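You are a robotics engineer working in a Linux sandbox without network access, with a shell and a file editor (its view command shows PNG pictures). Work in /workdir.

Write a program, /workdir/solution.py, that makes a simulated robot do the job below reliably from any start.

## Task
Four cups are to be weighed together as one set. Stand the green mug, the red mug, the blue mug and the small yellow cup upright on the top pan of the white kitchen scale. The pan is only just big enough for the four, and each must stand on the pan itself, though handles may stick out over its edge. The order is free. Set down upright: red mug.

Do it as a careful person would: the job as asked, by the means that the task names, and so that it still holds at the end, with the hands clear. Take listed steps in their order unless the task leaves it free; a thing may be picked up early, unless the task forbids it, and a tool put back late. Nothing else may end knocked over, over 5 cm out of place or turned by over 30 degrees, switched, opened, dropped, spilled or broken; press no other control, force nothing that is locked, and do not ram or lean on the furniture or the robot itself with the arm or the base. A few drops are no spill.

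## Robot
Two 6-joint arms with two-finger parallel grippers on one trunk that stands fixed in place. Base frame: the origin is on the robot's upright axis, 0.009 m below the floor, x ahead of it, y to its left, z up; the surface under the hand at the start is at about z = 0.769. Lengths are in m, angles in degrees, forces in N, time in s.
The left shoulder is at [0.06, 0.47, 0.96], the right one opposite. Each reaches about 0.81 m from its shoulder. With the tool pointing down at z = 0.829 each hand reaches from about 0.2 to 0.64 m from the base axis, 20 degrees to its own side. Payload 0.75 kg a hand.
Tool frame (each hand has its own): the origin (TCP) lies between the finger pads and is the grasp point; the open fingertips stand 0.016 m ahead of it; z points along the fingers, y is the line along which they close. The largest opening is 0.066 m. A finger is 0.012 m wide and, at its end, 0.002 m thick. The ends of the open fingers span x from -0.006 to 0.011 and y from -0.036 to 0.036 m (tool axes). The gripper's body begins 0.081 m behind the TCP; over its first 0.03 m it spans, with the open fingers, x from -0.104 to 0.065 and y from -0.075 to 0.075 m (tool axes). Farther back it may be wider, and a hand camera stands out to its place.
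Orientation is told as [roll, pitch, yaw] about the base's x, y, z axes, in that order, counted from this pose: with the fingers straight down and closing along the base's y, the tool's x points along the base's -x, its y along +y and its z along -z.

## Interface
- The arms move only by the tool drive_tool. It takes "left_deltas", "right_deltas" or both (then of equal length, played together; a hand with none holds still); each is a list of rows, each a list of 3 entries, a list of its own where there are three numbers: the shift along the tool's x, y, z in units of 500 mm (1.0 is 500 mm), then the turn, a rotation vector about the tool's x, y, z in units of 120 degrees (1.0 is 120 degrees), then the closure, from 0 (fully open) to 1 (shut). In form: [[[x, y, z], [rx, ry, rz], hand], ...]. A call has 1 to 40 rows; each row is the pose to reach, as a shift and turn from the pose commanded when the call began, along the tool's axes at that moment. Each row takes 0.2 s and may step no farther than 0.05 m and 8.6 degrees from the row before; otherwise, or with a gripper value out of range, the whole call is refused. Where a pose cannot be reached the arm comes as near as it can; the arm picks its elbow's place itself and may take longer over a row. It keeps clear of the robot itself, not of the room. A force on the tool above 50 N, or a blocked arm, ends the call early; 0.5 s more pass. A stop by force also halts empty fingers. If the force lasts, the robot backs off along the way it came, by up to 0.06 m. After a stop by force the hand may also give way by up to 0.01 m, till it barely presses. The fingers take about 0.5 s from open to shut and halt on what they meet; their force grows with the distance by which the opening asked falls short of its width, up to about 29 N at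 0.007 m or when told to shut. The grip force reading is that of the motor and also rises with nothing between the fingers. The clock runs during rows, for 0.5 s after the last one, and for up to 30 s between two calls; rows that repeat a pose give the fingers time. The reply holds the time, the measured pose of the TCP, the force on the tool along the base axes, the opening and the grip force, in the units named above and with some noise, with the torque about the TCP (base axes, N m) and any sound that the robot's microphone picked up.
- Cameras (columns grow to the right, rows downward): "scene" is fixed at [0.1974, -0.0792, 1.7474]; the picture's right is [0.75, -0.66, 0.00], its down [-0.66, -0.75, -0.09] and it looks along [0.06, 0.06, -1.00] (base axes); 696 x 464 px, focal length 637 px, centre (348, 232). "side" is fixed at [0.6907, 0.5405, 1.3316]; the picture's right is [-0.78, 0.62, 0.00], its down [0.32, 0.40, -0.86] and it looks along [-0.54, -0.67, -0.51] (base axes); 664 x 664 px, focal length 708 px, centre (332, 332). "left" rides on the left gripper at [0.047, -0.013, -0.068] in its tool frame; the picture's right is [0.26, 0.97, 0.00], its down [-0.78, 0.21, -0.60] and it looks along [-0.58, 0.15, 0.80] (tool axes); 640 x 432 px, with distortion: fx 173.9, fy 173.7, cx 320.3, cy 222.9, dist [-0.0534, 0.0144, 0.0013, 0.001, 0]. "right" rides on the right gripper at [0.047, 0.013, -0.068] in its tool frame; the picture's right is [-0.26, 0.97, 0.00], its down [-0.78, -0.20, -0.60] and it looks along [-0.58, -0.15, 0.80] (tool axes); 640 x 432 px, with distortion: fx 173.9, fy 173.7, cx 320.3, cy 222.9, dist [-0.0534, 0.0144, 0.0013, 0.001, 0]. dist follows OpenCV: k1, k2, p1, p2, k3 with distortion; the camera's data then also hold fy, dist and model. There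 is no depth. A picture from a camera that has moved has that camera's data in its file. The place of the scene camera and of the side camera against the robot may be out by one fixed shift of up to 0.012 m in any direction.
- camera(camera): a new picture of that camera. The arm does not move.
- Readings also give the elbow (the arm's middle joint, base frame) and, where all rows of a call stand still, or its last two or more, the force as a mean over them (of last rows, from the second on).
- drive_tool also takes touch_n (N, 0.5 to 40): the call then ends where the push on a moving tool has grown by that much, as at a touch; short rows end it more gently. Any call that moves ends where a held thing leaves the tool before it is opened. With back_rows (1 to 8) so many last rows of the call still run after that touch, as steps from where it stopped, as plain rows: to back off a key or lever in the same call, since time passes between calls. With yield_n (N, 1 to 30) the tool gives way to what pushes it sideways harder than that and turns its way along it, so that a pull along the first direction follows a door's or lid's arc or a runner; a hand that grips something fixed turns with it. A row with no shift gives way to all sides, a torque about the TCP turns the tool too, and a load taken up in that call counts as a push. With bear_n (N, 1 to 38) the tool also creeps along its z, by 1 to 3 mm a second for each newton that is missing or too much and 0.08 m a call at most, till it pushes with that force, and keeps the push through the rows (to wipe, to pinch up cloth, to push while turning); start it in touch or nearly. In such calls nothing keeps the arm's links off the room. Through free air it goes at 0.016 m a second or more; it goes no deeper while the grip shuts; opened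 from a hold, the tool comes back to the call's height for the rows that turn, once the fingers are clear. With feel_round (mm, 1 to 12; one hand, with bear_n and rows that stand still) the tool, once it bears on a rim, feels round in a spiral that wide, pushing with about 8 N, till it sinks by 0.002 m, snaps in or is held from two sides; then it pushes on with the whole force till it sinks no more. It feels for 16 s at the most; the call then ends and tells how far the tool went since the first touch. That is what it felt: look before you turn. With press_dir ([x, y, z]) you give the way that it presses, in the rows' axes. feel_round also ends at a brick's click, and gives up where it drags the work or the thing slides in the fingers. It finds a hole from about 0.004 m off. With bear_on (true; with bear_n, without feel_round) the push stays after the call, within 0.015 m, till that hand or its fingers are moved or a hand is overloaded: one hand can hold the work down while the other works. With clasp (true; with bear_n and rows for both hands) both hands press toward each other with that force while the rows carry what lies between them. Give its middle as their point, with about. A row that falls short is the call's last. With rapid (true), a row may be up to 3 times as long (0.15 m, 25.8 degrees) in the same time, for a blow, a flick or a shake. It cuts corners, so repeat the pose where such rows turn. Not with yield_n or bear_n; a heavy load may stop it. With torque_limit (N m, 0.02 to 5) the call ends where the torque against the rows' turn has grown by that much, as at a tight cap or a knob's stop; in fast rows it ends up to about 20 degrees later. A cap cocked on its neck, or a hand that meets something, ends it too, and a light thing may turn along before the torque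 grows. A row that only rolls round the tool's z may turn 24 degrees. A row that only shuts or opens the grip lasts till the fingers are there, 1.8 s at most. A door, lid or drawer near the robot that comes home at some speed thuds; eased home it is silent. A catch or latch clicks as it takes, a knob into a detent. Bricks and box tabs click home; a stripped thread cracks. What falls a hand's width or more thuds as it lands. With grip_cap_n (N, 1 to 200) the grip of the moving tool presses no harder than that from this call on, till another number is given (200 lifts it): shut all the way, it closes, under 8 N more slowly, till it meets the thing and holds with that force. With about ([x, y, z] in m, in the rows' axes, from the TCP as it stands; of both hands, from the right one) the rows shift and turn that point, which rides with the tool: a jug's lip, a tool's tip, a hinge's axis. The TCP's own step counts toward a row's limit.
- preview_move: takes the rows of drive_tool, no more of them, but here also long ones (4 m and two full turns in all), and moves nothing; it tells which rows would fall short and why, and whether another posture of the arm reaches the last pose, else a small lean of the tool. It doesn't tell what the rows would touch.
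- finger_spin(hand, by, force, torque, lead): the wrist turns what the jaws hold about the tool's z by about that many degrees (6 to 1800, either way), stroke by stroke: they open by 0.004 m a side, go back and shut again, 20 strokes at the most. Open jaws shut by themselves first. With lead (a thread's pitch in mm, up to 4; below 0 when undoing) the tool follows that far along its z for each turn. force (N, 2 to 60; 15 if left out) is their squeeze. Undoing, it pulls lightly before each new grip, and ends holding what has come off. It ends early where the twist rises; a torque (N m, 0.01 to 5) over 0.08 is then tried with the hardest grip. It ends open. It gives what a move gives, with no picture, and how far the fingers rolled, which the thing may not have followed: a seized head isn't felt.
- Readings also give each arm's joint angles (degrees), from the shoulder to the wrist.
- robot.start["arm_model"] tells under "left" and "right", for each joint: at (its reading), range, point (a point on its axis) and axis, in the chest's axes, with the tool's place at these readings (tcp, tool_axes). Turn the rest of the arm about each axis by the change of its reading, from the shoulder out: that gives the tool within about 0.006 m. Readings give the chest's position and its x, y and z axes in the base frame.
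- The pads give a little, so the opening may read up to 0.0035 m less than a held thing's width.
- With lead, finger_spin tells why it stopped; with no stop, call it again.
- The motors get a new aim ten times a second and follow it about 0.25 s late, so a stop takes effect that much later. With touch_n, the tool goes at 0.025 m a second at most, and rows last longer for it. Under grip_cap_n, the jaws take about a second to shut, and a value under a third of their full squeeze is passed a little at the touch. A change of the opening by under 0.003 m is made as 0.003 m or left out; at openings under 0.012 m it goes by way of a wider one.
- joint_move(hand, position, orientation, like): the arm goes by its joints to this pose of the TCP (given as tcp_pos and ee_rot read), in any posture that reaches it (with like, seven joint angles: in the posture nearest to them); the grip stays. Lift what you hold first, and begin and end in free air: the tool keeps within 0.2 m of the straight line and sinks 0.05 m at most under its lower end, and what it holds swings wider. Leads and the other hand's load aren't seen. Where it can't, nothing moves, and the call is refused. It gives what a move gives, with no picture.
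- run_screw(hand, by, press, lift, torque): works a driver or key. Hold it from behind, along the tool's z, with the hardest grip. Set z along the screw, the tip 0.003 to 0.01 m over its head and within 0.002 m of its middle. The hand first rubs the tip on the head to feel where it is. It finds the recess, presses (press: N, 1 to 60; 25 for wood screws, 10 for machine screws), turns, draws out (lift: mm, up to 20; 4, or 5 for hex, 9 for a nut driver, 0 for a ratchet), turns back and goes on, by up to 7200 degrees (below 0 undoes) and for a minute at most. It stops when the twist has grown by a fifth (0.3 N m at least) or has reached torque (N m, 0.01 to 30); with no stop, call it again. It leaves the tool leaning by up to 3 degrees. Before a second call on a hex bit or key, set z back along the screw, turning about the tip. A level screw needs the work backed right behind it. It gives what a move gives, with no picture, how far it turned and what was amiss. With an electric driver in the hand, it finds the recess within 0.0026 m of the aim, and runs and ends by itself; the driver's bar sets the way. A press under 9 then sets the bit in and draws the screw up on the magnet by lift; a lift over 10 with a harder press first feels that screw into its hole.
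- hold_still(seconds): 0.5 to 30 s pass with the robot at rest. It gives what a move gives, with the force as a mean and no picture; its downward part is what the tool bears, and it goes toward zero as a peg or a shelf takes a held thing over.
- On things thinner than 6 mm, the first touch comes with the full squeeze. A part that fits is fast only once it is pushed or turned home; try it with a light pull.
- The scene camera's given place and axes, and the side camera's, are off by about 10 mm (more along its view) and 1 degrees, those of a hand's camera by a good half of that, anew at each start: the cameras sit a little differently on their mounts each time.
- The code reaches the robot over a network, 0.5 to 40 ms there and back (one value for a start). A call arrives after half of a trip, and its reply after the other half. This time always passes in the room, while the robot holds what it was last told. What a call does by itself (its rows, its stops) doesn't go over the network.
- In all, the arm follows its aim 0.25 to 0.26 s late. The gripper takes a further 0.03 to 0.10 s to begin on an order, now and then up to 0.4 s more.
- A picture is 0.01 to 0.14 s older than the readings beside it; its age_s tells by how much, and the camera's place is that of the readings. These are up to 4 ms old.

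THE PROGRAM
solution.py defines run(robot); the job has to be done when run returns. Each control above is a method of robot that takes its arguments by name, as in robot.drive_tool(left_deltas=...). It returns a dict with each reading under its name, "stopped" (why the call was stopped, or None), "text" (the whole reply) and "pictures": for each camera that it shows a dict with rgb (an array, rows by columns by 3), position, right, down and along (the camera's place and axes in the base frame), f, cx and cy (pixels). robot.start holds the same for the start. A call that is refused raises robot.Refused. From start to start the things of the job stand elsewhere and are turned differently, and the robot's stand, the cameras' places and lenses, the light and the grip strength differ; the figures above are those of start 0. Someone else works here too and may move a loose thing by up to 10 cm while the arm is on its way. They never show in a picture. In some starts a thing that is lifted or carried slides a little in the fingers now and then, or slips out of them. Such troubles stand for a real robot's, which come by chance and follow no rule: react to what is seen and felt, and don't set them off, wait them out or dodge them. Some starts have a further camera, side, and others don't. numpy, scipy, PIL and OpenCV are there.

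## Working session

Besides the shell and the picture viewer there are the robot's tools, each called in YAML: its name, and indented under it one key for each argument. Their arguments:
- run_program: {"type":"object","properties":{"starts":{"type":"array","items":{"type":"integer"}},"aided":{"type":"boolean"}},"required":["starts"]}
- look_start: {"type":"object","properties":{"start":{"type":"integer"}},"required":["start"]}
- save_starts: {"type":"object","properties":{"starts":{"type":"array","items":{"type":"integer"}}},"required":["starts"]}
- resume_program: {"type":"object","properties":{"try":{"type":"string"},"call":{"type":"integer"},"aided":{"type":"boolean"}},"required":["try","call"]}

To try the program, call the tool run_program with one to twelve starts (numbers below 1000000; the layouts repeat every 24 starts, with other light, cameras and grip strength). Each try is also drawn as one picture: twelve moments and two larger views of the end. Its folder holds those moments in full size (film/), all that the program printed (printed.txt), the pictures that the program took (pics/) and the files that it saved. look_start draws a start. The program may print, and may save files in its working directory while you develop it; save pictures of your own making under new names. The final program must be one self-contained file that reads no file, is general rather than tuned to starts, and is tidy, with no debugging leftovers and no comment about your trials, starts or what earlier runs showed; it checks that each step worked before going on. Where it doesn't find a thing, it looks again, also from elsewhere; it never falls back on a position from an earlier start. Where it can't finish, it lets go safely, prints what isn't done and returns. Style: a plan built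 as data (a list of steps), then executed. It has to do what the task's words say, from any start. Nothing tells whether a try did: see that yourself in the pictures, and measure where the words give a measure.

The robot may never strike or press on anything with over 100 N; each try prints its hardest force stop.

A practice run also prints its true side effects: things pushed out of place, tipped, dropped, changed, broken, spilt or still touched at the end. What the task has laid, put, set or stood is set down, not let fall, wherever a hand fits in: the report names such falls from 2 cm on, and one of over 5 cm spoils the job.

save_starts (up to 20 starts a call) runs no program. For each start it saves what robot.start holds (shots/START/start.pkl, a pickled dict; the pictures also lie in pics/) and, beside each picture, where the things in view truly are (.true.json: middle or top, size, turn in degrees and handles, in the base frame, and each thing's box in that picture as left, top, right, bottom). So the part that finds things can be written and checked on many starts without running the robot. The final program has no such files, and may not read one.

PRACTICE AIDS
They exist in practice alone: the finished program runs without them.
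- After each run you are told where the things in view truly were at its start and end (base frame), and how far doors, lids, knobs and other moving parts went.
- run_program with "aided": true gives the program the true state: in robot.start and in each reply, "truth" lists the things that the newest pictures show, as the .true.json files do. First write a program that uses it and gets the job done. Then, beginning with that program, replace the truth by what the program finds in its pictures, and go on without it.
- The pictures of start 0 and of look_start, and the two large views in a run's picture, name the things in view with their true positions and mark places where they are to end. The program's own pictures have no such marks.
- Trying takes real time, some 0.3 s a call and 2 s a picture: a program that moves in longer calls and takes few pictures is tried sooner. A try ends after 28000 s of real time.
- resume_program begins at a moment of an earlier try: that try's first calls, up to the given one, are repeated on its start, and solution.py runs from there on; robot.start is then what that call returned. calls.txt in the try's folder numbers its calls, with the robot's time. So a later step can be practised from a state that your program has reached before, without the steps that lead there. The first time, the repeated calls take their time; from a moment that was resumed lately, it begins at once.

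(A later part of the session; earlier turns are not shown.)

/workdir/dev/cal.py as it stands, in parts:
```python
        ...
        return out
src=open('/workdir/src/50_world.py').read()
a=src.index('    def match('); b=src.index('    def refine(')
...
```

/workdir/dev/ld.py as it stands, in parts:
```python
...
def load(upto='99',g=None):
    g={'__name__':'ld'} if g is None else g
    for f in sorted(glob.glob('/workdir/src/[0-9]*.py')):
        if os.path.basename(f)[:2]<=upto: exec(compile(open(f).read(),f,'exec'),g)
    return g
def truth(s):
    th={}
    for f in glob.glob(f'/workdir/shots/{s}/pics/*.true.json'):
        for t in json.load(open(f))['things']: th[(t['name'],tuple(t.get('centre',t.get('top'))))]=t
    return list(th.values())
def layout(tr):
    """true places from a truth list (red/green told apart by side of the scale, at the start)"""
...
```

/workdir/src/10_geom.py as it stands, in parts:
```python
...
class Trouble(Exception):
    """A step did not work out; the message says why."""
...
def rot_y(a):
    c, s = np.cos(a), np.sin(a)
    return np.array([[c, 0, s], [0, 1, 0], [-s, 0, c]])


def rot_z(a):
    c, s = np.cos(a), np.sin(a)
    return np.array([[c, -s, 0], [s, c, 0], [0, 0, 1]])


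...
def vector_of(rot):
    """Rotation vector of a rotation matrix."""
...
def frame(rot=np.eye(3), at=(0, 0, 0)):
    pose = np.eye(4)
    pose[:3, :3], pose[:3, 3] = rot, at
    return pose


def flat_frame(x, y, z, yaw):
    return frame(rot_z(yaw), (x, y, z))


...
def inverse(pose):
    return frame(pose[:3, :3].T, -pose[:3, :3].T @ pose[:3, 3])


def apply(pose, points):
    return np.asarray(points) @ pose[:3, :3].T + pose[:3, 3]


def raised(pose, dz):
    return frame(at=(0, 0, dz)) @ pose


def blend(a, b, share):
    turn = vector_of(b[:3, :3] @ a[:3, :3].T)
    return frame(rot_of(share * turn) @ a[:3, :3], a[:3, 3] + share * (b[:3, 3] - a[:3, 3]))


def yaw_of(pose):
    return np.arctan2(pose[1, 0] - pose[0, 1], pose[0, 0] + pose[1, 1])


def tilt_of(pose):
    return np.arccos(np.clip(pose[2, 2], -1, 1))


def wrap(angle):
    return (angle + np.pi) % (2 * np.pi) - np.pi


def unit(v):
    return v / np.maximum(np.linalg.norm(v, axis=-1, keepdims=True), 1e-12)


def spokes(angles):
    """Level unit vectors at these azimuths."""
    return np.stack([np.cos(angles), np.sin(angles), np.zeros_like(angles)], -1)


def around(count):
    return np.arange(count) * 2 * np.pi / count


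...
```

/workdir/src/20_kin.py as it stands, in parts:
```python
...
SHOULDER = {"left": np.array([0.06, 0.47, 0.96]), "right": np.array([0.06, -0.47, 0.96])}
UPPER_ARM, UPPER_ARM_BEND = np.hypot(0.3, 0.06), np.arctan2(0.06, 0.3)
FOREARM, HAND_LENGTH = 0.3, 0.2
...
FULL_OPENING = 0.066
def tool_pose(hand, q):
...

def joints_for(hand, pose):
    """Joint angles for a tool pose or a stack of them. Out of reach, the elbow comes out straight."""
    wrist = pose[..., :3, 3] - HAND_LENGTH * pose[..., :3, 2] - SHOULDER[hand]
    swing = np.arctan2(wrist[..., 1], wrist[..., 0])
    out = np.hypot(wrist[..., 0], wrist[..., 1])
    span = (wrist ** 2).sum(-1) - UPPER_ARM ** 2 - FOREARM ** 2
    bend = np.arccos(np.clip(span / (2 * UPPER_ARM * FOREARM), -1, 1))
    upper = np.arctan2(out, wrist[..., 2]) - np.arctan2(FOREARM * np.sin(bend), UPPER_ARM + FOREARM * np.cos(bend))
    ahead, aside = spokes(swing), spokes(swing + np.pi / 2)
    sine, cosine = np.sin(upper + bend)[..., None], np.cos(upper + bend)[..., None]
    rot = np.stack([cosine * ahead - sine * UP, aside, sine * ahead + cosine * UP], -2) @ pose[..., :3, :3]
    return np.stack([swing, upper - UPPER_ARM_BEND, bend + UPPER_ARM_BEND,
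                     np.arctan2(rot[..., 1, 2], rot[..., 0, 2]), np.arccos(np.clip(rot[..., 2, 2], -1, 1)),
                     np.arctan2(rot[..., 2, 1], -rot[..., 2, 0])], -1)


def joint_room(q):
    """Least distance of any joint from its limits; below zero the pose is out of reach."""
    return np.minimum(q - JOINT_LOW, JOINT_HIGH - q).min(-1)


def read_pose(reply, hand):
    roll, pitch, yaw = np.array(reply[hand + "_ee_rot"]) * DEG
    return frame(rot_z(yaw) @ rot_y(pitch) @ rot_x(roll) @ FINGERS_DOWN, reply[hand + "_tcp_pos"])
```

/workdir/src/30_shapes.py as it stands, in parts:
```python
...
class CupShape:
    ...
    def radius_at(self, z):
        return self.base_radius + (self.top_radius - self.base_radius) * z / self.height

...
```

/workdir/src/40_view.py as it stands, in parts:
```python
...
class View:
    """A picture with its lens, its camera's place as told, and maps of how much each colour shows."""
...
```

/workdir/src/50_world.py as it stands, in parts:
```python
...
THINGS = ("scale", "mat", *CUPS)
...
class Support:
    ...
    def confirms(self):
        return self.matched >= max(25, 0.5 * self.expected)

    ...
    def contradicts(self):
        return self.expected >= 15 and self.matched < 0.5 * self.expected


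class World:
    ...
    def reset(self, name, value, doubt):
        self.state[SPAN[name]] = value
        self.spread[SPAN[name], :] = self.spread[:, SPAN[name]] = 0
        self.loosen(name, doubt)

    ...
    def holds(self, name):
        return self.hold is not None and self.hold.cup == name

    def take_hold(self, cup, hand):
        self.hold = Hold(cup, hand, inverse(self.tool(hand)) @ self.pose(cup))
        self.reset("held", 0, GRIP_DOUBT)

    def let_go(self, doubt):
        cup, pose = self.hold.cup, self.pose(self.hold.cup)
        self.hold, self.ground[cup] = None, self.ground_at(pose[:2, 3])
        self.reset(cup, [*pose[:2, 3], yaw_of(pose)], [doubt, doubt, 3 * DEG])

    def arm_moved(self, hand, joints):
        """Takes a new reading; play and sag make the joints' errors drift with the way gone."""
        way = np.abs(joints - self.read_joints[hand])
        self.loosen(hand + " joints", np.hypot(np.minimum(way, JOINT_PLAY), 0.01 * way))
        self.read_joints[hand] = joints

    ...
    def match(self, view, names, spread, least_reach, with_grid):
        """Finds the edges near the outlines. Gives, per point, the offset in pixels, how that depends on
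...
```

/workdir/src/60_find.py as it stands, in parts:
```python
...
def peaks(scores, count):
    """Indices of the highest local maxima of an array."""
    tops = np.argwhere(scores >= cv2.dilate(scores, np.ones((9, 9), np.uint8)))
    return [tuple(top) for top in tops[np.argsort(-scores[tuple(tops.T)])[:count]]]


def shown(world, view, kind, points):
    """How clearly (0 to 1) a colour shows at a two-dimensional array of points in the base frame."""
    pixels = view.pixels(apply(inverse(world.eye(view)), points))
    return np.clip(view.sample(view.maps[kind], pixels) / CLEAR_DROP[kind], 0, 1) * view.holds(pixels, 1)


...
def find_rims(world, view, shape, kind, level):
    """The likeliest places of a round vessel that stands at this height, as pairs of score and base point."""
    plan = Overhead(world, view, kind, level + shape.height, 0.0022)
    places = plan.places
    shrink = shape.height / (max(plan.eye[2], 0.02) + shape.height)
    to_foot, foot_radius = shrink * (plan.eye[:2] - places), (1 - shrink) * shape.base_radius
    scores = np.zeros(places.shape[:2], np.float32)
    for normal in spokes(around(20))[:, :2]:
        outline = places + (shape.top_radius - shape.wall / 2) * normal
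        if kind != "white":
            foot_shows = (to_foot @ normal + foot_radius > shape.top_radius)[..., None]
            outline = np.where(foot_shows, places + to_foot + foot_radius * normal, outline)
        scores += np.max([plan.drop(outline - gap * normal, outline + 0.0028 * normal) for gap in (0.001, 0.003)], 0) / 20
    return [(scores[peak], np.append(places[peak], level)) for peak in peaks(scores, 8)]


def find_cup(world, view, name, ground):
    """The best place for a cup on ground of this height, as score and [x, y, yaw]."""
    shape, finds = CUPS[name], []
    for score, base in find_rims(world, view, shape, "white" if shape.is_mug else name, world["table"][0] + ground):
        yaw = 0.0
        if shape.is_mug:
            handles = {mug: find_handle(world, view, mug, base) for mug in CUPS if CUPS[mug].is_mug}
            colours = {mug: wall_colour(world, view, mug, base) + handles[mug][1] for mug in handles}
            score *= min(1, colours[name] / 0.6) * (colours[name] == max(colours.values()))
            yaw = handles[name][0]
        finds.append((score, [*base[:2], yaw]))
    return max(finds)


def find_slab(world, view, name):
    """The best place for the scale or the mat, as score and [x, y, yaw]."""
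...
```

```bash
cd /workdir; export OMP_NUM_THREADS=1; python3 - <<'E'
s=open('/workdir/src/60_find.py').read()
s=s.replace("for peak in peaks(scores, 8)]","for peak in peaks(scores, 30)]")
s=s.replace('''        if shape.is_mug:
            handles =''','''        if shape.is_mug:
            inside = base + 0.025 * spokes(around(12))[None] + shape.height * UP
            score *= 1 - shown(world, view, "mat", inside).mean()
            handles =''')
open('/workdir/src/60_find.py','w').write(s)
s=open('/workdir/src/50_world.py').read()
s=s.replace("max(25, 0.5 * self.expected)","max(25, 0.45 * self.expected)").replace("self.matched < 0.5 * self.expected","self.matched < 0.45 * self.expected")
open('/workdir/src/50_world.py','w').write(s)
E
cat > src/70_arm.py <<'E'
# ----------------------------------------------------------------------------------------------
# Driving an arm. Its joints stick, so each is aimed past its goal by as much as it will trail.
# ----------------------------------------------------------------------------------------------

ROW_SHIFT, ROW_TURN, ROWS_PER_CALL = 0.045, 8 * DEG, 40
QUICK, CAREFUL, GENTLE = (0.035, 7 * DEG), (0.016, 5 * DEG), (0.004, 1.5 * DEG)     # shift and turn per row
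LEAST_TRAVEL = 0.03 * DEG
LEAST_ELBOW = 15 * DEG


def trailing(hand, joints, loaded):
    """How far each joint comes to rest from its aim: after turning up (first row), and after turning down."""
    pose = tool_pose(hand, joints)
    reach = np.linalg.norm((pose[:3, 3] - HAND_LENGTH * pose[:3, 2] - SHOULDER[hand])[:2])
    sag = 1.0 * reach * loaded
    return DEG * np.array([[-0.15, -0.6 + 1.8 * reach + sag, 0.05, -0.17, -0.2, -0.17],
                           [0.15, 5.3 * reach + sag, 0.77, 0.17, 0.2, 0.17]])


def rows_needed(a, b, pace):
    step = inverse(a) @ b
    return max(np.linalg.norm(step[:3, 3]) / pace[0], np.linalg.norm(vector_of(step[:3, :3])) / pace[1])


def eased(count):
    """Shares of a way that start and end slowly."""
    return 0.5 - 0.5 * np.cos(np.pi * np.arange(1, count + 1) / count)


class Arm:
    def __init__(self, robot, world, hand):
        self.robot, self.world, self.hand = robot, world, hand
        self.reply = robot.start
        self.aim, self.aim_known = self.joints, False
        self.closure = 0.0
        self.trims = {loaded: np.zeros((2, 6)) for loaded in (False, True)}     # learnt additions to the trailing

    @property
    def joints(self):
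        return self.world.read_joints[self.hand]

    @property
    def pose(self):
        return self.world.tool(self.hand)

    @property
    def opening(self):
        return self.reply[self.hand + "_opening"]

    @property
    def loaded(self):
        hold = self.world.hold
        return hold is not None and hold.hand == self.hand and CUPS[hold.cup].is_mug

    def trailing(self, joints):
        return trailing(self.hand, joints, self.loaded) + self.trims[self.loaded]

    def take_reply(self, reply):
        self.reply = reply
        self.world.arm_moved(self.hand, joints_for(self.hand, read_pose(reply, self.hand)))
        why = reply["stopped"] or next((key for key in reply if "out of reach" in key), None)
        if why:
            self.aim, self.aim_known = self.joints - self.trailing(self.joints).mean(0), False
            raise Trouble(f"the {self.hand} arm stopped: {why}")

    def send(self, aims):
        """Drives through these joint aims, with rows put in where a step would be too long."""
        rows, last = [], self.aim
        for aim in aims:
            parts = 1 + int(rows_needed(tool_pose(self.hand, last), tool_pose(self.hand, aim), (ROW_SHIFT, ROW_TURN)))
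            rows += list(np.linspace(last, aim, parts + 1)[1:])
            last = aim
        for first in range(0, len(rows), ROWS_PER_CALL):
            batch, back = rows[first:first + ROWS_PER_CALL], inverse(tool_pose(self.hand, self.aim))
            steps = [back @ tool_pose(self.hand, aim) for aim in batch]
            deltas = [[(step[:3, 3] / 0.5).tolist(), (vector_of(step[:3, :3]) / (120 * DEG)).tolist(), self.closure]
                      for step in steps]
            self.aim = batch[-1]
            self.take_reply(self.robot.drive_tool(**{self.hand + "_deltas": deltas}))

    def follow_joints(self, path, free=True):
        """Goes through these joint readings. In free air, what is missed at the end trims the next moves."""
        path = np.vstack([self.joints, path])
        path[:, 2] = np.maximum(path[:, 2], LEAST_ELBOW)
        moving = np.ptp(path, axis=0) > LEAST_TRAVEL
        falling = (np.diff(path, axis=0) < 0).astype(int)
        falling = np.vstack([falling[0], falling])
        aims = [np.where(moving, joints - self.trailing(joints)[way, range(6)], self.aim)
                for joints, way in zip(path, falling)]
        self.send(aims + aims[-1:])
        miss = self.joints - path[-1]
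        if free:
            self.trims[self.loaded][falling[-1], range(6)] += moving * np.clip(0.8 * miss, -0.5 * DEG, 0.5 * DEG)
        if np.abs(miss).max() > 4 * DEG:
            self.aim, self.aim_known = self.joints - self.trailing(self.joints).mean(0), False
            raise Trouble(f"the {self.hand} arm did not get where it was sent")

    def readings_for(self, poses):
        """The joint readings at which the tool truly has these poses."""
        return joints_for(self.hand, np.asarray(poses)) - self.world[self.hand + " joints"]

    def follow(self, poses, free=True):
        path = self.readings_for(poses)
        if np.abs(np.diff(np.vstack([self.joints, path]), axis=0)).max() > 60 * DEG:
            raise Trouble(f"the {self.hand} wrist cannot turn that far")
        self.follow_joints(path, free)

    def move(self, goal, pace, free=True):
        """Takes the tool straight to a true pose."""
        start = self.pose
        self.follow([blend(start, goal, share) for share in eased(2 + int(1.5 * rows_needed(start, goal, pace)))], free)

    def swing(self, joints):
        """Goes by the joints to other joint readings; both ends must be high over the table."""
        poses = [tool_pose(self.hand, q) for q in np.linspace(self.joints, joints, 9)]
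        count = 2 + int(1.3 * sum(rows_needed(a, b, QUICK) for a, b in zip(poses, poses[1:])))
        self.follow_joints(self.joints + eased(count)[:, None] * (joints - self.joints))

    def regain_aim(self):
        """In free air, makes sure of the pose that the rows count from."""
        if not self.aim_known:
            pose = tool_pose(self.hand, self.aim)
            rot = pose[:3, :3] @ FINGERS_DOWN
            angles = np.array([np.arctan2(rot[2, 1], rot[2, 2]), -np.arcsin(rot[2, 0]), np.arctan2(rot[1, 0], rot[0, 0])])
            self.take_reply(self.robot.joint_move(hand=self.hand, position=pose[:3, 3].tolist(),
                                                  orientation=(angles / DEG).tolist(),
                                                  like=list(self.reply[self.hand + "_joint angles"])))
            self.aim_known = True

    def set_opening(self, opening):
        self.closure = float(1 - opening / FULL_OPENING)
        self.send([self.aim] * 3)
E
cat > src/80_plan.py <<'E'
# ----------------------------------------------------------------------------------------------
# Planning: which cup goes to which corner of the pan, in which hand, by which grasp and way
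# ----------------------------------------------------------------------------------------------

CUP_GAP = 0.003                     # between two mugs on the pan
CORNERS = [PAN_MIDDLE + (MUG.top_radius + CUP_GAP / 2) * np.array(signs) for signs in ((1, 1), (1, -1), (-1, 1), (-1, -1))]
CORNER_TOLERANCE = 0.007
GRASP_OPENING = 0.040
CARRY_LEVEL = PLATE_TOP + 0.016     # of a carried cup's foot over the table: low, so that a slip does no harm
HIGH_LEVEL = PLATE_TOP + MUG.height + 0.025
TRUNK = np.array([[-0.23, -0.61, 0.775], [0.19, 0.61, 0.845]])      # the slab that bears the shoulders
HANDLE_BOX = np.array([[0.037, -HANDLE_RADIUS, 0.018], [0.078, HANDLE_RADIUS, 0.090]])
HOPELESS = 1000.0                   # cost of what cannot be done


def hand_points(opening):
    """Points on the fingers, the camera and the front of the gripper's body."""
    fingers = [(np.interp(z, FINGER_Z, edge), side * (opening / 2 + out * np.interp(z, FINGER_Z, FINGER_THICK)), z)
               for z in (0.016, 0.0, -0.02, -0.04, -0.06) for edge in (FINGER_X_LOW, FINGER_X_HIGH)
               for side in (-1, 1) for out in (0, 1)]
    camera = itertools.product((0.035, 0.065), (-0.03, 0, 0.03), (-0.064,))
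    body = itertools.product(np.linspace(-0.104, 0.065, 6), np.linspace(-0.075, 0.075, 5), (-0.081,))
    return np.array([*fingers, *camera, *body])


def handle_points(shape):
    return (HANDLE + [HANDLE_RADIUS, 0, 0])[2:-2] if shape.is_mug else np.zeros((1, 3))


def cup_points(shape):
    rings = [shape.radius_at(z) * spokes(around(20)) + z * UP for z in np.array([0, 0.5, 1]) * shape.height]
    return np.vstack([*rings, handle_points(shape)])


def spread_out(poses, points):
    """The points in each of a stack of poses."""
    return np.einsum("...ij,nj->...ni", poses[..., :3, :3], points, optimize=True) + poses[..., None, :3, 3]


def box_gap(box, points):
    out = np.maximum(box[0] - points, points - box[1])
    return np.linalg.norm(np.maximum(out, 0), axis=-1) + np.minimum(out.max(-1), 0)


@dataclass
class Obstacle:
    shape: CupShape
    pose: np.ndarray
    has_handle: bool

    def gap(self, points):
        own = apply(inverse(self.pose), points)
        over = own[..., 2] - self.shape.height
        beside = np.hypot(own[..., 0], own[..., 1]) - self.shape.radius_at(np.minimum(own[..., 2], self.shape.height))
        gap = np.hypot(np.maximum(over, 0), np.maximum(beside, 0)) + np.minimum(np.maximum(over, beside), 0)
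        return np.minimum(gap, box_gap(HANDLE_BOX, own)) if self.has_handle else gap


def standing(world, cups):
    return [Obstacle(CUPS[cup], world.pose(cup), CUPS[cup].is_mug) for cup in cups]


def clearance(points, obstacles):
    """Least distance of each set of points from the obstacles and from the robot's own trunk."""
    return np.min([box_gap(TRUNK, points).min(-1)] + [obstacle.gap(points).min(-1) for obstacle in obstacles], 0)


def gap_cost(gap, wanted=0.018):
    return (np.maximum(wanted - gap, 0) / 0.008) ** 2 + HOPELESS * (gap < 0.001)


def reach_cost(room):
    return (np.maximum(14 * DEG - room, 0) / (8 * DEG)) ** 2 + HOPELESS * (room < 0)


def corner_pose(world, corner, yaw=0.0):
    """Pose of a cup in a corner of the pan; yaw counts from the direction away from the pan's middle."""
    x, y = CORNERS[corner] - PAN_MIDDLE
    return world.pose("scale") @ flat_frame(*CORNERS[corner], PLATE_TOP, np.arctan2(y, x) + yaw)


def corners_taken(world):
    """The cups that stand where they should, with their corners."""
    taken = {}
    for cup, corner in itertools.product(CUPS, range(len(CORNERS))):
        if cup in world.found and not world.holds(cup):
            if np.linalg.norm((world.pose(cup) - corner_pose(world, corner))[:3, 3]) < CORNER_TOLERANCE:
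                taken[cup] = corner
    return taken


def rim_grasp(shape, azimuth, side, lean):
    """Tool pose in a cup's frame that pinches the wall under the rim, the pads flat on it."""
    outward = spokes(np.array(azimuth))
    z = -(np.cos(shape.taper) * UP + np.sin(shape.taper) * outward)
    y = side * (np.cos(shape.taper) * outward - np.sin(shape.taper) * UP)
    level = shape.height - shape.grip_depth
    return frame(np.array([np.cross(y, z), y, z]).T @ rot_y(-lean),
                 (shape.radius_at(level) - shape.wall / 2) * outward + level * UP)


@dataclass
class Transfer:
    """How one cup gets to its corner."""
    cup: str
    corner: int
    hand: str
    grasp: np.ndarray       # the tool's pose in the cup's frame
    yaw: float              # of the cup in its corner
    source: np.ndarray      # the cup's pose when this was planned
    cost: float


def best_transfers(world, cup, corners, taken):
    """For each of the free corners, listed in the order in which they get filled, the cheapest transfer there."""
    shape, source = CUPS[cup], world.pose(cup)
    choices = np.array(list(itertools.product(around(24), (-1, 1), np.arange(-20, 41, 10) * DEG)))
    grasps = np.array([rim_grasp(shape, *choice) for choice in choices])
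    yaws = np.arange(-90, 91, 15) * DEG if shape.is_mug else around(24)
    fingers = hand_points(GRASP_OPENING)
    later = {corner: Obstacle(MUG, corner_pose(world, corner), False) for corner in corners}
    others = standing(world, [other for other in CUPS if other != cup])
    around_source = others + [mug for mug in later.values() if len(corners) > 1 and mug.gap(source[:3, 3]) > 0.04]
    pick_cost = ((choices[:, 2] - 5 * DEG) / (25 * DEG)) ** 2
    pick_cost += gap_cost(clearance(spread_out(source @ grasps, fingers), around_source))
    if shape.is_mug:
        pick_cost += gap_cost(box_gap(HANDLE_BOX, spread_out(grasps, hand_points(0.01))).min(-1), 0.014)
    transfers = {}
    for rank, corner in enumerate(corners):
        targets = np.array([corner_pose(world, corner, yaw) for yaw in yaws])
        tools = targets[:, None] @ grasps
        cost = pick_cost + gap_cost(clearance(spread_out(tools, fingers),
                                              standing(world, taken) + [later[earlier] for earlier in corners[:rank]]))
        if shape.is_mug:
            neighbours = standing(world, taken) + [mug for other, mug in later.items() if other != corner]
            handle_gap = clearance(spread_out(targets, handle_points(shape)), neighbours) - HANDLE_RADIUS
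            cost += (gap_cost(handle_gap) + (yaws / (50 * DEG)) ** 2)[:, None]
        options = []
        for hand in HANDS:
            ends = [[joints_for(hand, raised(poses, dz)) for dz in (0, 0.07)] for poses in (source @ grasps, tools)]
            total = cost + sum(reach_cost(np.minimum(joint_room(low), joint_room(high))) for low, high in ends)
            total += ((ends[0][0] - ends[1][0])[..., 5] / (150 * DEG)) ** 2
            i, j = np.unravel_index(np.argmin(total), total.shape)
            options.append(Transfer(cup, corner, hand, grasps[j], yaws[i], source, total[i, j]))
        transfers[corner] = min(options, key=lambda option: option.cost)
    return transfers


def crowding(world, transfers):
    """Cost of an order of transfers: how long their straight ways are and how near they pass other cups."""
    places, cost = {cup: world.pose(cup)[:2, 3] for cup in CUPS}, 0.0
    for transfer in transfers:
        start, end = places.pop(transfer.cup), corner_pose(world, transfer.corner)[:2, 3]
        gaps = np.linalg.norm(np.linspace(start, end, 15)[:, None] - list(places.values()), axis=2) - 2 * MUG.top_radius
        cost += 4 * np.linalg.norm(end - start) + 60 * max(0, -gaps.min()) + HOPELESS * (gaps[-1].min() < -0.015)
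        places[transfer.cup] = end
    return cost


def choose_transfers(world):
    """The cheapest set of transfers that fills the free corners, those far from the robot first."""
    taken = corners_taken(world)
    cups = [cup for cup in CUPS if cup not in taken]
    corners = sorted(set(range(len(CORNERS))) - set(taken.values()),
                     key=lambda corner: -np.linalg.norm(corner_pose(world, corner)[:2, 3]))
    options = {cup: best_transfers(world, cup, corners, taken) for cup in cups}
    sets = [[options[cup][corner] for cup, corner in zip(order, corners)] for order in itertools.permutations(cups)]
    return min(sets, key=lambda transfers: sum(transfer.cost for transfer in transfers) + crowding(world, transfers))


def find_way(world, goal):
    """Level poses of the held cup that lead to the goal, and whether they keep clear of everything."""
    cup, hand = world.hold.cup, world.hold.hand
    start = world.pose(cup)
    tool = inverse(start) @ world.tool(hand)
    points = np.vstack([cup_points(CUPS[cup]), apply(tool, hand_points(0.005))])
    obstacles = standing(world, [other for other in CUPS if other != cup])
    a, b, s = start[:3, 3], goal[:3, 3], np.linspace(0, 1, 31)[:, None]
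    lead_outs = [a + (b - a) / 3, *(a + 0.09 * spokes(around(8)))]
    lead_ins = [b + (a - b) / 3, *(b + 0.08 * spokes(around(12))), *(b + 0.16 * spokes(around(12)))]
    curves = np.array([(1 - s) ** 3 * a + 3 * s * (1 - s) * ((1 - s) * first + s * second) + s ** 3 * b
                       for first in lead_outs for second in lead_ins])
    curves[..., 2] = b[2]
    length = np.linalg.norm(np.diff(curves, axis=1), axis=2).sum(1)
    from_ends = np.minimum(*(np.linalg.norm((curves - end)[..., :2], axis=2) for end in (a, b)))
    beyond = np.linalg.norm(curves[..., :2], axis=2).max(1) - max(np.linalg.norm(a[:2]), np.linalg.norm(b[:2]))
    shortest, ways = wrap(yaw_of(goal) - yaw_of(start)), []
    for turn, (begin, end) in itertools.product((shortest, shortest - 2 * np.pi * np.sign(shortest)),
                                                ((0, 0.85), (0, 0.4), (0.4, 0.85))):
        yaws = yaw_of(start) + turn * np.clip((s[:, 0] - begin) / (end - begin), 0, 1)
        poses = np.tile(np.array([flat_frame(0, 0, 0, yaw) for yaw in yaws]), (len(curves), 1, 1, 1))
        poses[..., :3, 3] = curves
        joints = joints_for(hand, poses @ tool)
        room = joint_room(joints).min(1) + 5 * DEG
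        fit = np.flatnonzero((room > 0) & (np.abs(np.diff(joints, axis=1)).max((1, 2)) < 60 * DEG))
        if len(fit):
            gaps = clearance(spread_out(poses[fit], points), obstacles)
            lack = np.maximum(np.minimum(0.002 + 0.5 * from_ends[fit], 0.025) - gaps, 0).max(1)
            cost = 5 * length[fit] + (lack / 0.005) ** 2 + 100 * np.maximum(beyond[fit], 0) + reach_cost(room[fit])
            best = np.argmin(cost)
            ways.append((cost[best] + 0.1 * abs(turn) / (end - begin), poses[fit[best]], lack[best] < 0.013))
    if not ways:
        raise Trouble(f"the {hand} arm cannot take the {cup} cup to its place")
    return min(ways, key=lambda way: way[0])[1:]
E
cat > dev/a19.py <<'E'
import sys; sys.path.insert(0,'/workdir/dev')
from ld import *; load('80',globals())
np.set_printoptions(linewidth=200,precision=2,suppress=True)
def mk(s):
    st=pickle.load(open(f'/workdir/shots/{s}/start.pkl','rb')); L=layout(truth(s))
    W=World(st); W.reset('table',L['table'],.0005)
    for k in THINGS: W.reset(k,L[k],[.001,.001,.01]); W.found.add(k)
    return W
def sim(W):
    T=choose_transfers(W); out=[]
    for t in T:
        src=W.pose(t.cup); G=src@t.grasp; W.read_joints[t.hand]=joints_for(t.hand,G); r0=joint_room(W.read_joints[t.hand]); W.take_hold(t.cup,t.hand)
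        W.read_joints[t.hand]=joints_for(t.hand,raised(G,CARRY_LEVEL))
        goal=corner_pose(W,t.corner,t.yaw)
        try:
            way,ok=find_way(W,raised(goal,CARRY_LEVEL-PLATE_TOP)); ln=np.linalg.norm(np.diff(way[:,:2,3],axis=0),axis=1).sum()
        except Trouble: ok='X'; ln=0
        W.read_joints[t.hand]=joints_for(t.hand,goal@t.grasp); r1=joint_room(W.read_joints[t.hand]); W.let_go(.001)
        lean=np.arcsin(np.clip(t.grasp[2,0],-1,1))
        out.append(f"{t.cup[0]}{t.corner}{t.hand[0].upper()} c{t.cost:.1f} l{-lean/DEG:.0f} y{t.yaw/DEG:.0f} r{r0/DEG:.0f}/{r1/DEG:.0f} w{ln:.2f}{'' if ok==True else ' HIGH' if ok==False else ' X'}")
    return out
if __name__=='__main__':
  for s in range(int(sys.argv[1]),int(sys.argv[2])):
    t0=time.time(); print(s,' | '.join(sim(mk(s))),round(time.time()-t0),flush=True)
E
(python3 dev/a19.py 0 12 > dev/o1.txt 2>&1 & python3 dev/a19.py 12 24 > dev/o2.txt 2>&1; wait); cat dev/o1.txt dev/o2.txt
```

```text
0 r1R c0.1 l10 y0 r22/18 w0.29 | y0L c0.3 l10 y330 r29/10 w0.21 | b3R c0.1 l10 y0 r43/17 w0.12 | g2L c0.2 l10 y0 r28/21 w0.20 6
1 g0R c0.1 l10 y0 r24/15 w0.26 | r1R c0.1 l10 y0 r27/19 w0.29 | y2R c0.0 l10 y255 r24/24 w0.13 | b3R c0.1 l10 y0 r32/23 w0.12 6
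2 r1R c0.1 l10 y0 r21/15 w0.28 | y0L c0.1 l0 y330 r24/22 w0.20 | b3R c0.1 l10 y0 r31/17 w0.14 | g2L c0.1 l10 y0 r30/20 w0.19 6
3 r1R c0.1 l10 y0 r23/15 w0.29 | y0L c0.1 l-0 y330 r23/24 w0.20 | b3R c0.1 l10 y0 r30/18 w0.12 | g2L c0.1 l0 y0 r34/27 w0.20 6
4 r1R c0.1 l-0 y0 r23/19 w0.33 | y0L c0.1 l-0 y330 r28/16 w0.20 | b3R c0.1 l10 y0 r32/21 w0.12 | g2L c0.8 l-0 y15 r40/18 w0.22 6
5 r1R c0.1 l10 y0 r17/25 w0.27 | g0R c0.1 l10 y0 r15/33 w0.25 | b3R c0.1 l0 y0 r31/40 w0.12 | y2L c0.1 l-0 y240 r28/17 w0.12 6
6 r1R c0.1 l10 y0 r23/16 w0.29 | g0R c0.4 l20 y0 r16/22 w0.25 | b3R c0.1 l10 y0 r39/15 w0.12 | y2R c0.0 l-0 y210 r22/22 w0.14 6
7 y0L c0.0 l-0 y285 r17/28 w0.20 | r1L c0.1 l10 y0 r22/19 w0.29 | g2L c0.4 l10 y15 r28/16 w0.24 | b3L c0.1 l10 y0 r33/18 w0.12 6
8 g0L c0.1 l10 y0 r25/17 w0.26 | r1R c0.6 l20 y0 r36/15 w0.29 | y2L c0.0 l-0 y240 r35/20 w0.14 | b3R c0.1 l0 y0 r34/19 w0.12 5
9 r1R c0.1 l10 y0 r27/19 w0.30 | g0R c0.1 l10 y0 r26/19 w0.25 | b3R c0.1 l10 y0 r31/24 w0.13 | y2R c0.0 l-0 y210 r25/31 w0.12 6
10 b1R c1.6 l30 y-15 r16/12 w0.20 | y0L c0.0 l10 y330 r19/16 w0.23 | r3R c0.2 l10 y0 r28/17 w0.21 | g2L c0.1 l0 y0 r34/19 w0.20 6
11 b1R c2.6 l30 y30 r24/11 w0.21 | y0L c0.0 l0 y315 r29/15 w0.20 | r3R c0.3 l10 y15 r37/16 w0.23 | g2L c0.1 l0 y0 r33/18 w0.20 5
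12 g0L c0.1 l10 y0 r21/19 w0.28 | r1R c0.2 l10 y-15 r21/17 w0.29 | y2L c0.0 l0 y240 r25/29 w0.12 | b3R c0.1 l0 y0 r42/20 w0.12 6
13 y0L c0.0 l10 y330 r23/14 w0.18 | r1R c0.6 l20 y0 r17/15 w0.29 | g2L c0.2 l0 y0 r42/18 w0.20 | b3R c0.1 l10 y0 r36/23 w0.12 6
14 r1R c0.1 l10 y0 r18/21 w0.29 | y0L c0.1 l-0 y330 r28/13 w0.19 | b3R c0.1 l10 y0 r30/25 w0.12 | g2L c0.1 l0 y0 r40/16 w0.20 6
15 g0L c0.5 l20 y-15 r14/18 w0.26 | b1L c1.1 l30 y0 r31/14 w0.20 | y2L c0.0 l0 y240 r28/27 w0.11 | r3R c0.3 l10 y0 r26/16 w0.23 6
16 b1R c0.2 l10 y0 r29/16 w0.20 | g0L c0.2 l-0 y0 r35/18 w0.25 | r3R c0.5 l0 y-15 r34/18 w0.32 | y2L c0.1 l0 y225 r22/33 w0.12 6
17 r1R c0.1 l10 y0 r23/16 w0.29 | y0R c0.1 l-0 y300 r27/14 w0.21 | b3R c0.1 l10 y0 r39/14 w0.12 | g2L c0.2 l10 y0 r27/17 w0.20 6
18 y0L c0.0 l-0 y330 r26/16 w0.20 | r1R c0.2 l10 y0 r19/17 w0.29 | g2L c0.7 l10 y15 r16/19 w0.18 | b3R c0.1 l0 y0 r40/20 w0.12 6
19 r1R c0.0 l10 y0 r34/19 w0.29 | g0R c0.1 l10 y0 r33/19 w0.26 | b3R c0.1 l10 y0 r33/19 w0.12 | y2R c0.0 l-0 y255 r23/23 w0.13 6
20 g0L c0.1 l10 y0 r22/22 w0.27 | r1R c0.5 l20 y0 r38/15 w0.29 | y2L c0.1 l-0 y240 r24/31 w0.15 | b3R c0.1 l0 y0 r40/17 w0.12 6
21 r1L c0.4 l20 y0 r19/18 w0.28 | g0L c0.1 l10 y0 r28/18 w0.25 | b3L c0.6 l-0 y-15 r23/25 w0.15 | y2L c0.0 l-0 y180 r16/31 w0.12 6
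22 y0R c0.0 l10 y345 r20/17 w0.20 | r1R c0.1 l10 y0 r28/20 w0.29 | g2R c0.1 l10 y0 r17/34 w0.19 | b3R c0.1 l10 y0 r32/26 w0.14 6
23 g0L c0.2 l-0 y0 r34/17 w0.25 | b1L c0.1 l10 y0 r25/15 w0.20 | y2L c0.1 l-0 y240 r18/29 w0.11 | r3R c0.2 l0 y0 r38/17 w0.22 6
```

```bash
cd /workdir; export OMP_NUM_THREADS=1; python3 - <<'E'
s=open('/workdir/src/20_kin.py').read()
s=s.replace('''def joints_for(hand, pose):
    """Joint angles for a tool pose or a stack of them. Out of reach, the elbow comes out straight."""''','''def joints_for(hand, pose, least_bend=0.0):
    """Joint angles for a tool pose or a stack of them. Out of reach, the arm stretches toward it."""''')
s=s.replace("np.clip(span / (2 * UPPER_ARM * FOREARM), -1, 1))","np.clip(span / (2 * UPPER_ARM * FOREARM), -1, np.cos(least_bend)))")
open('/workdir/src/20_kin.py','w').write(s)
s=open('/workdir/src/70_arm.py').read()
s=s.replace("LEAST_ELBOW = 15 * DEG","LEAST_BEND = 8 * DEG")
s=s.replace("        path[:, 2] = np.maximum(path[:, 2], LEAST_ELBOW)\n","")
s=s.replace("joints_for(self.hand, np.asarray(poses)) -","joints_for(self.hand, np.asarray(poses), LEAST_BEND) -")
open('/workdir/src/70_arm.py','w').write(s)
E
cat > src/90_job.py <<'E'
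# ----------------------------------------------------------------------------------------------
# The job
# ----------------------------------------------------------------------------------------------

ACTIONS = ("approach", "grip", "lift", "carry", "set_down", "release", "check")
MOST_PLANS = 12
CLEAR_LEVEL = 0.175         # of the grasp point over the table, where a hand is clear of all cups
STAND_OFF = 0.03            # how far from its corner a carried cup halts for a look


@dataclass
class Step:
    action: str
    transfer: Transfer


def make_plan(world):
    return [Step(action, transfer) for transfer in choose_transfers(world) for action in ACTIONS]


def mismatch(a, b, height):
    """How far apart two poses put the ends of an upright of this height."""
    return np.linalg.norm(apply(a, [0 * UP, height * UP]) - apply(b, [0 * UP, height * UP]), axis=1).max()


def bearing(hand, point):
    x, y = np.asarray(point)[:2] - SHOULDER[hand][:2]
    return np.arctan2(y, x)


def facing_out(hand, azimuth, distance, height, lean=0.0):
    """Tool pose this far from the shoulder, with the fingers down and the camera looking away from it."""
    at = SHOULDER[hand] * (1, 1, 0) + distance * spokes(np.array(azimuth)) + height * UP
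    return frame(rot_z(azimuth) @ FINGERS_DOWN @ rot_y(-lean), at)


class Job:
    def __init__(self, robot):
        self.robot, self.world = robot, World(robot.start)
        self.arms = {hand: Arm(robot, self.world, hand) for hand in HANDS}
        self.aligned = set()        # hands whose camera has seen the scale
        self.confirmed, self.missing = set(), set()     # by the latest picture
        view = View("scene", robot.start["pictures"]["scene"])
        score, place = find_slab(self.world, view, "scale")
        camera = view.told_pose
        looked_at = camera[:3, 3] + camera[:3, 2] * (TABLE_HEIGHT - camera[2, 3]) / camera[2, 2]
        self.first_guess = np.array(place[:2] if score > SURE_FIND["scale"] else looked_at[:2])

    # Looking

    @property
    def middle(self):
        return self.world["scale"][:2] if "scale" in self.world.found else self.first_guess

    def look(self, camera):
        picture = self.robot.camera(camera=camera)["pictures"][camera]
        view = View(camera, picture, self.arms[camera].opening if camera in HANDS else FULL_OPENING)
        if camera in HANDS:
            self.world.arm_moved(camera, joints_for(camera, view.told_pose @ inverse(self.world.told_mount[camera])))
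        self.confirmed, self.missing = take_in(self.world, view)
        if camera in HANDS and "scale" in self.confirmed:
            self.aligned.add(camera)
        return self.confirmed

    def look_over(self, hand, point, turn=0.0):
        """Holds a hand's camera high over the table with this point in view, and looks."""
        arm = self.arms[hand]
        distance = np.clip(np.linalg.norm(point - SHOULDER[hand][:2]) - 0.08, 0.27, 0.48)
        pose = facing_out(hand, bearing(hand, point), distance, self.world["table"][0] + 0.23, -12 * DEG)
        self.make_room_for(hand)
        arm.set_opening(FULL_OPENING)
        arm.swing(arm.readings_for(pose @ frame(rot_z(turn))))
        return self.look(hand)

    def survey(self):
        """Makes sure of the scale and of every cup: from the scene camera, else from the hands' cameras."""
        for hand in HANDS:
            self.park(hand)
        unseen = {"scale", *CUPS} - self.look("scene")
        ahead = unit(self.middle)
        sweep = [self.middle + along * ahead + across * ahead[::-1] * (-1, 1)
                 for along, across in ((-0.12, 0), (-0.15, 0.2), (-0.15, -0.2), (0.05, 0.25), (0.05, -0.25), (0.1, 0))]
        last_seen = [self.world[name][:2].copy() for name in sorted(unseen & self.world.found)]
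        for point, turn in [(p, t) for p in last_seen for t in (0, 70 * DEG)] + [(p, 0) for p in sweep]:
            if unseen:
                hand = min(HANDS, key=lambda hand: np.linalg.norm(point - SHOULDER[hand][:2]))
                unseen -= self.look_over(hand, point, turn)
        if unseen:
            raise Trouble("cannot see: " + ", ".join(sorted(unseen)))

    # Keeping the hands out of the way

    def rise(self, hand):
        """Lifts an empty hand straight up until it is clear of the cups."""
        arm = self.arms[hand]
        lack = self.world["table"][0] + CLEAR_LEVEL - arm.pose[2, 3]
        if lack > 0.01:
            arm.move(raised(arm.pose, lack), CAREFUL, free=False)
        arm.regain_aim()

    def park(self, hand):
        arm, outward = self.arms[hand], np.sign(SHOULDER[hand][1])
        azimuth = outward * np.clip(outward * bearing(hand, self.middle) + 80 * DEG, 0, 100 * DEG)
        joints = joints_for(hand, facing_out(hand, azimuth, 0.27, 1.1))
        if np.abs(joints - arm.joints).max() > 8 * DEG:
            self.rise(hand)
            arm.swing(joints)

    def make_room_for(self, hand):
        self.park(HANDS[1 - HANDS.index(hand)])

    # Taking a cup

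    def grasp_pose(self, transfer):
        """Where the tool has to be to grip the cup, which must still stand as the plan took it to."""
        pose, shape = self.world.pose(transfer.cup), CUPS[transfer.cup]
        turned = shape.is_mug and abs(wrap(yaw_of(pose) - yaw_of(transfer.source))) > 15 * DEG
        if turned or np.linalg.norm((pose - transfer.source)[:2, 3]) > 0.025:
            raise Trouble(f"the {transfer.cup} cup has been moved")
        return frame(transfer.source[:3, :3], pose[:3, 3]) @ transfer.grasp

    def see_cup(self, transfer):
        if transfer.cup not in self.look(transfer.hand):
            raise Trouble(f"the {transfer.hand} hand does not see the {transfer.cup} cup")

    def bring_hand(self, transfer, height, tolerance, pace):
        """Steers the open hand by its camera to this height over the grasp."""
        arm = self.arms[transfer.hand]
        for _ in range(4):
            arm.move(raised(self.grasp_pose(transfer), height), pace)
            self.see_cup(transfer)
            off = mismatch(arm.pose, raised(self.grasp_pose(transfer), height), 0.016)
            if off < tolerance:
                return
        if off > 0.006:
            raise Trouble(f"the {transfer.hand} hand does not settle at the {transfer.cup} cup")

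    def approach(self, transfer):
        hand, arm = transfer.hand, self.arms[transfer.hand]
        self.make_room_for(hand)
        if hand not in self.aligned and "scale" not in self.look_over(hand, self.middle):
            raise Trouble(f"the {hand} hand does not see the scale")
        pose = self.grasp_pose(transfer)
        arm.swing(arm.readings_for(raised(pose, self.world["table"][0] + CLEAR_LEVEL - pose[2, 3])))
        self.look(hand)
        arm.set_opening(GRASP_OPENING)
        self.bring_hand(transfer, CUPS[transfer.cup].grip_depth + FINGER_Z[-1] + 0.015, 0.005, CAREFUL)

    def grip(self, transfer):
        arm = self.arms[transfer.hand]
        self.bring_hand(transfer, 0.0, 0.002, CAREFUL)
        arm.set_opening(0.0)
        if arm.opening > CUPS[transfer.cup].wall + 0.008:
            raise Trouble(f"the fingers did not shut on the wall of the {transfer.cup} cup")
        self.world.take_hold(transfer.cup, transfer.hand)
        self.check_hold()

    # Holding a cup

    def check_hold(self):
        """Looks at the cup in the hand; its wall has to be between the fingers."""
        cup, hand = self.world.hold.cup, self.world.hold.hand
        seen = cup in self.look(hand) or cup in self.look(hand)
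        x, y, z = (inverse(self.world.pose(cup)) @ self.world.tool(hand))[:3, 3]
        if not seen or z > CUPS[cup].height + FINGER_Z[-1] or abs(np.hypot(x, y) - CUPS[cup].radius_at(z)) > 0.012:
            self.world.let_go(0.015)
            raise Trouble(f"the {cup} cup is no longer in the hand")

    def tool_for(self, cup_poses):
        hold = self.world.hold
        return cup_poses @ inverse(self.world.pose(hold.cup)) @ self.world.tool(hold.hand)

    def level_pose(self, level):
        """The held cup's pose, set upright with its foot this far over the table."""
        pose = self.world.pose(self.world.hold.cup)
        return flat_frame(*pose[:2, 3], self.world["table"][0] + level, yaw_of(pose))

    def spot(self, transfer):
        """The cup's pose in its corner, shifted as far as its neighbours need."""
        pose = corner_pose(self.world, transfer.corner, transfer.yaw)
        for other in 3 * [cup for cup in CUPS if cup != transfer.cup]:
            away = (pose - self.world.pose(other))[:2, 3]
            height = min(CUPS[other].height, CUPS[transfer.cup].height)
            needed = CUPS[other].radius_at(height) + CUPS[transfer.cup].radius_at(height) + 0.8 * CUP_GAP
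            pose[:2, 3] += unit(away) * max(0, needed - np.linalg.norm(away))
        if np.linalg.norm((pose - corner_pose(self.world, transfer.corner))[:2, 3]) > 1.5 * CORNER_TOLERANCE:
            raise Trouble(f"the place for the {transfer.cup} cup is not free")
        return pose

    def bring_cup(self, transfer, height, tolerance):
        """Steers the held cup by the hand's camera to this height over its spot."""
        cup = transfer.cup
        for _ in range(5):
            self.arms[transfer.hand].move(self.tool_for(raised(self.spot(transfer), height)), GENTLE)
            self.check_hold()
            off = mismatch(self.world.pose(cup), raised(self.spot(transfer), height), CUPS[cup].height)
            if off < tolerance:
                return
        if off > CORNER_TOLERANCE:
            raise Trouble(f"the {cup} cup does not settle over its place")

    def lift_to(self, level):
        self.arms[self.world.hold.hand].move(self.tool_for(self.level_pose(level)), CAREFUL)
        self.check_hold()

    def lift(self, transfer):
        self.lift_to(CARRY_LEVEL)

    def travel(self, goal):
        """Carries the held cup toward a goal on the table or the pan; low, unless other cups bar the way.
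        Gives the level that it went at."""
        table, arm = self.world["table"][0], self.arms[self.world.hold.hand]
        for level in (CARRY_LEVEL, HIGH_LEVEL):
            way, clear = find_way(self.world, raised(goal, table + level - goal[2, 3]))
            if clear:
                break
        if abs(self.world.pose(self.world.hold.cup)[2, 3] - table - level) > 0.006:
            self.lift_to(level)
        way = way[np.linalg.norm((way - goal)[:, :2, 3], axis=1) >= STAND_OFF]
        if len(way) > 1:
            tools = self.tool_for(way)
            rows = np.cumsum([0] + [rows_needed(a, b, CAREFUL) for a, b in zip(tools, tools[1:])])
            marks = np.interp(rows[-1] * eased(2 + int(1.3 * rows[-1])), rows, range(len(rows)))
            arm.follow([blend(tools[int(mark)], tools[int(np.ceil(mark))], mark % 1) for mark in marks])
            self.check_hold()
        return level

    def carry(self, transfer):
        self.look("scene")
        for _ in range(3):
            goal = self.spot(transfer)
            level = self.travel(goal)
            if mismatch(goal, self.spot(transfer), 0) < 0.012:
                break
        for height in np.arange(level - PLATE_TOP, 0.012, -0.03):
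            self.bring_cup(transfer, height, 0.003)

    def touch_down(self, ground):
        """Lowers the held cup until its foot bears on ground of this height."""
        cup, arm = self.world.hold.cup, self.arms[self.world.hold.hand]
        for attempt in range(4):
            pose = self.world.pose(cup)
            foot = pose[2, 3] - CUPS[cup].base_radius * np.sin(tilt_of(pose)) - self.world["table"][0] - ground
            if attempt and foot < 0.0012:
                return
            arm.move(raised(arm.pose, -max(foot, 0) - 0.002), GENTLE, free=False)
            self.check_hold()

    def set_down(self, transfer):
        self.bring_cup(transfer, 0.005, 0.0016)
        self.touch_down(PLATE_TOP)

    def open_hand(self):
        hand = self.world.hold.hand
        self.arms[hand].set_opening(GRASP_OPENING)
        self.world.let_go(0.002)
        self.look(hand)

    def release(self, transfer):
        self.open_hand()
        self.rise(transfer.hand)
        self.look(transfer.hand)

    def check(self, transfer):
        self.survey()
        if corners_taken(self.world).get(transfer.cup) != transfer.corner:
            raise Trouble(f"the {transfer.cup} cup does not stand in its corner")

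    # After trouble

    def stand_down(self, source):
        """Sets a cup that is still held back down and takes both hands away."""
        if self.world.hold:
            self.check_hold()
            self.travel(source)
            self.arms[self.world.hold.hand].move(self.tool_for(raised(source, 0.008)), GENTLE)
            self.check_hold()
            self.touch_down(source[2, 3] - self.world["table"][0])
            self.open_hand()
        for hand, arm in self.arms.items():
            if arm.closure > 0.5:
                arm.set_opening(GRASP_OPENING)
            self.rise(hand)


def run(robot):
    job, source = Job(robot), None
    for _ in range(MOST_PLANS):
        try:
            job.stand_down(source)
            job.survey()
            plan = make_plan(job.world)
            if not plan:
                print("All four cups stand on the pan.")
                return
            for step in plan:
                source = step.transfer.source
                getattr(job, step.action)(step.transfer)
        except (Trouble, robot.Refused) as trouble:
            print("Planning anew:", trouble)
    print("Not done")
E
cat > dev/hook.py <<'E'

# ---- development hook ----
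import pickle as _pk, time as _tm, sys as _sys
_LOG=open('trace.txt','w',buffering=1); _N=[0]; _SNAP=[]
def _p(*a): print(*a,file=_LOG)
np.set_printoptions(linewidth=200,precision=1,suppress=True)
def _draw(view,dbg,sc=1.5):
    im=cv2.resize((255*(view.rgb[:,:,::-1]/255)**.8).astype(np.uint8),None,fx=sc,fy=sc,interpolation=cv2.INTER_CUBIC)
    for name,kind,px,n,off,q in dbg:
        for p,o,qq in zip(px,off,q):
            c=(0,0,255) if qq<=.25 else (0,255,255) if abs(o)>1.6 else (255,0,255) if kind!='grid' else (255,255,255)
            cv2.circle(im,tuple(int(v) for v in np.round(((p+.5)*sc-.5)*16)),16,c,-1,cv2.LINE_AA,4)
    return im
_take=take_in
def take_in(world,view):
    _N[0]+=1; pre=_pk.dumps({k:v for k,v in world.__dict__.items() if k not in('debug','hold')}); hold=world.hold and (world.hold.cup,world.hold.hand,world.hold.pose)
    t0=world.tool(view.camera) if view.camera in HANDS else None
    r=_take(world,view)
    _pk.dump(dict(world=pre,hold=hold,camera=view.camera,opening=view.opening,pic=_LAST['pic'],truth=_LAST['truth']),open(f'v{_N[0]:03d}.pkl','wb'))
    world.debug=[]; m=world.match(view,world.found,0*world.spread,3,True); sup=''
    if m:
        on=(m[2]>.25)&(np.abs(m[0])<1.6); sup=' '.join(f'{k[0].upper() if k in HANDS else k[0]}{(m[4]==k).sum()}:{on[m[4]==k].mean():.1f}' for k in sorted(set(m[4].tolist())))
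    cv2.imwrite(f'v{_N[0]:03d}.jpg',_draw(view,world.debug))
    txt=f"  v{_N[0]} {view.camera[0]} [{sup}] miss={''.join(k[0] for k in r[1])}"
    if t0 is not None: txt+=f" dT={1e3*(world.tool(view.camera)-t0)[:3,3]}"
    if world.hold:
        c=world.pose(world.hold.cup); txt+=f" held={world['held']*[1e3,1e3,1e3,57,57,57]} tilt={tilt_of(c)/DEG:.1f} sc={1e3*(inverse(world.pose('scale'))@c)[:3,3]-[0,18,21]}"
        tr=_LAST['truth']
        if tr:
            sc=[t for t in tr if t['name']=='kitchen scale pan']; cs=[t for t in tr if 'mug' in t['name'] or t['name']=='weighing cup']
            if sc and cs:
                def ax(t):
                    a=np.radians(t['yaw']); return np.array(t['centre'][:2])-(0.018*np.array([np.cos(a),np.sin(a)]) if 'mug' in t['name'] else 0)
                rel=[(rot_z(-np.radians(sc[0]['yaw']))[:2,:2]@(ax(t)-sc[0]['top'][:2]),t) for t in cs]; me=(inverse(world.pose('scale'))@c)[:2,3]-[0,.018]
                p,t=min(rel,key=lambda r:np.linalg.norm(r[0]-me)); txt+=f" true={1e3*np.append(p,t['foot_top_z'][0]-sc[0]['top'][2])} {t['tilt']}"
    _p(txt); return r
_LAST={}
_fj=Arm.follow_joints
def _fj2(self,path,free=True):
    q0=self.joints.copy(); g=np.array(path)[-1]
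    try: _fj(self,path,free)
    finally: _p(f"  mv {self.hand[0]} n{len(path)} dq={(g-q0)/DEG} miss={np.round((self.joints-g)/DEG,2).tolist()} {1e3*(tool_pose(self.hand,self.joints)-tool_pose(self.hand,g))[:3,3]} op={self.opening} t={self.reply['t']}")
Arm.follow_joints=_fj2
def _wrap(n):
    f=getattr(Job,n)
    def g(self,*a):
        _p(n,*( [a[0].cup,a[0].corner,a[0].hand,round(a[0].cost,1)] if a and isinstance(a[0],Transfer) else []))
        try: return f(self,*a)
        except Trouble as e: _p('TROUBLE',e); raise
    setattr(Job,n,g)
for _n in (*ACTIONS,'survey','stand_down'): _wrap(_n)
class _R:
    def __init__(s,r): s.r=r; s.start=r.start; s.Refused=r.Refused
    def camera(s,camera):
        r=s.r.camera(camera=camera); _LAST.update(pic=r['pictures'][camera],truth=r.get('truth')); return r
    def __getattr__(s,n):
        def f(**k):
            r=getattr(s.r,n)(**k)
            extra=[x for x in r if not x.startswith(('left_','right_','chest')) and x not in('t','stopped','text','pictures','truth')]
            if r.get('stopped') or extra: _p('  REPLY',r.get('stopped'),[(x,r[x]) for x in extra])
            return r
        return f
_run=run
def run(robot):
    _run(_R(robot))
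E
cat > dev/build.sh <<'E'
#!/bin/bash
cd /workdir
if [ "$1" = final ]; then cat src/[0-9]*.py | grep -v '#DBG' > solution.py; else cat src/[0-9]*.py dev/hook.py > solution.py; fi
python3 -c "import ast;ast.parse(open('/workdir/solution.py').read())"; wc -l solution.py
E
chmod +x dev/build.sh; dev/build.sh
```

```text
1540 solution.py
```

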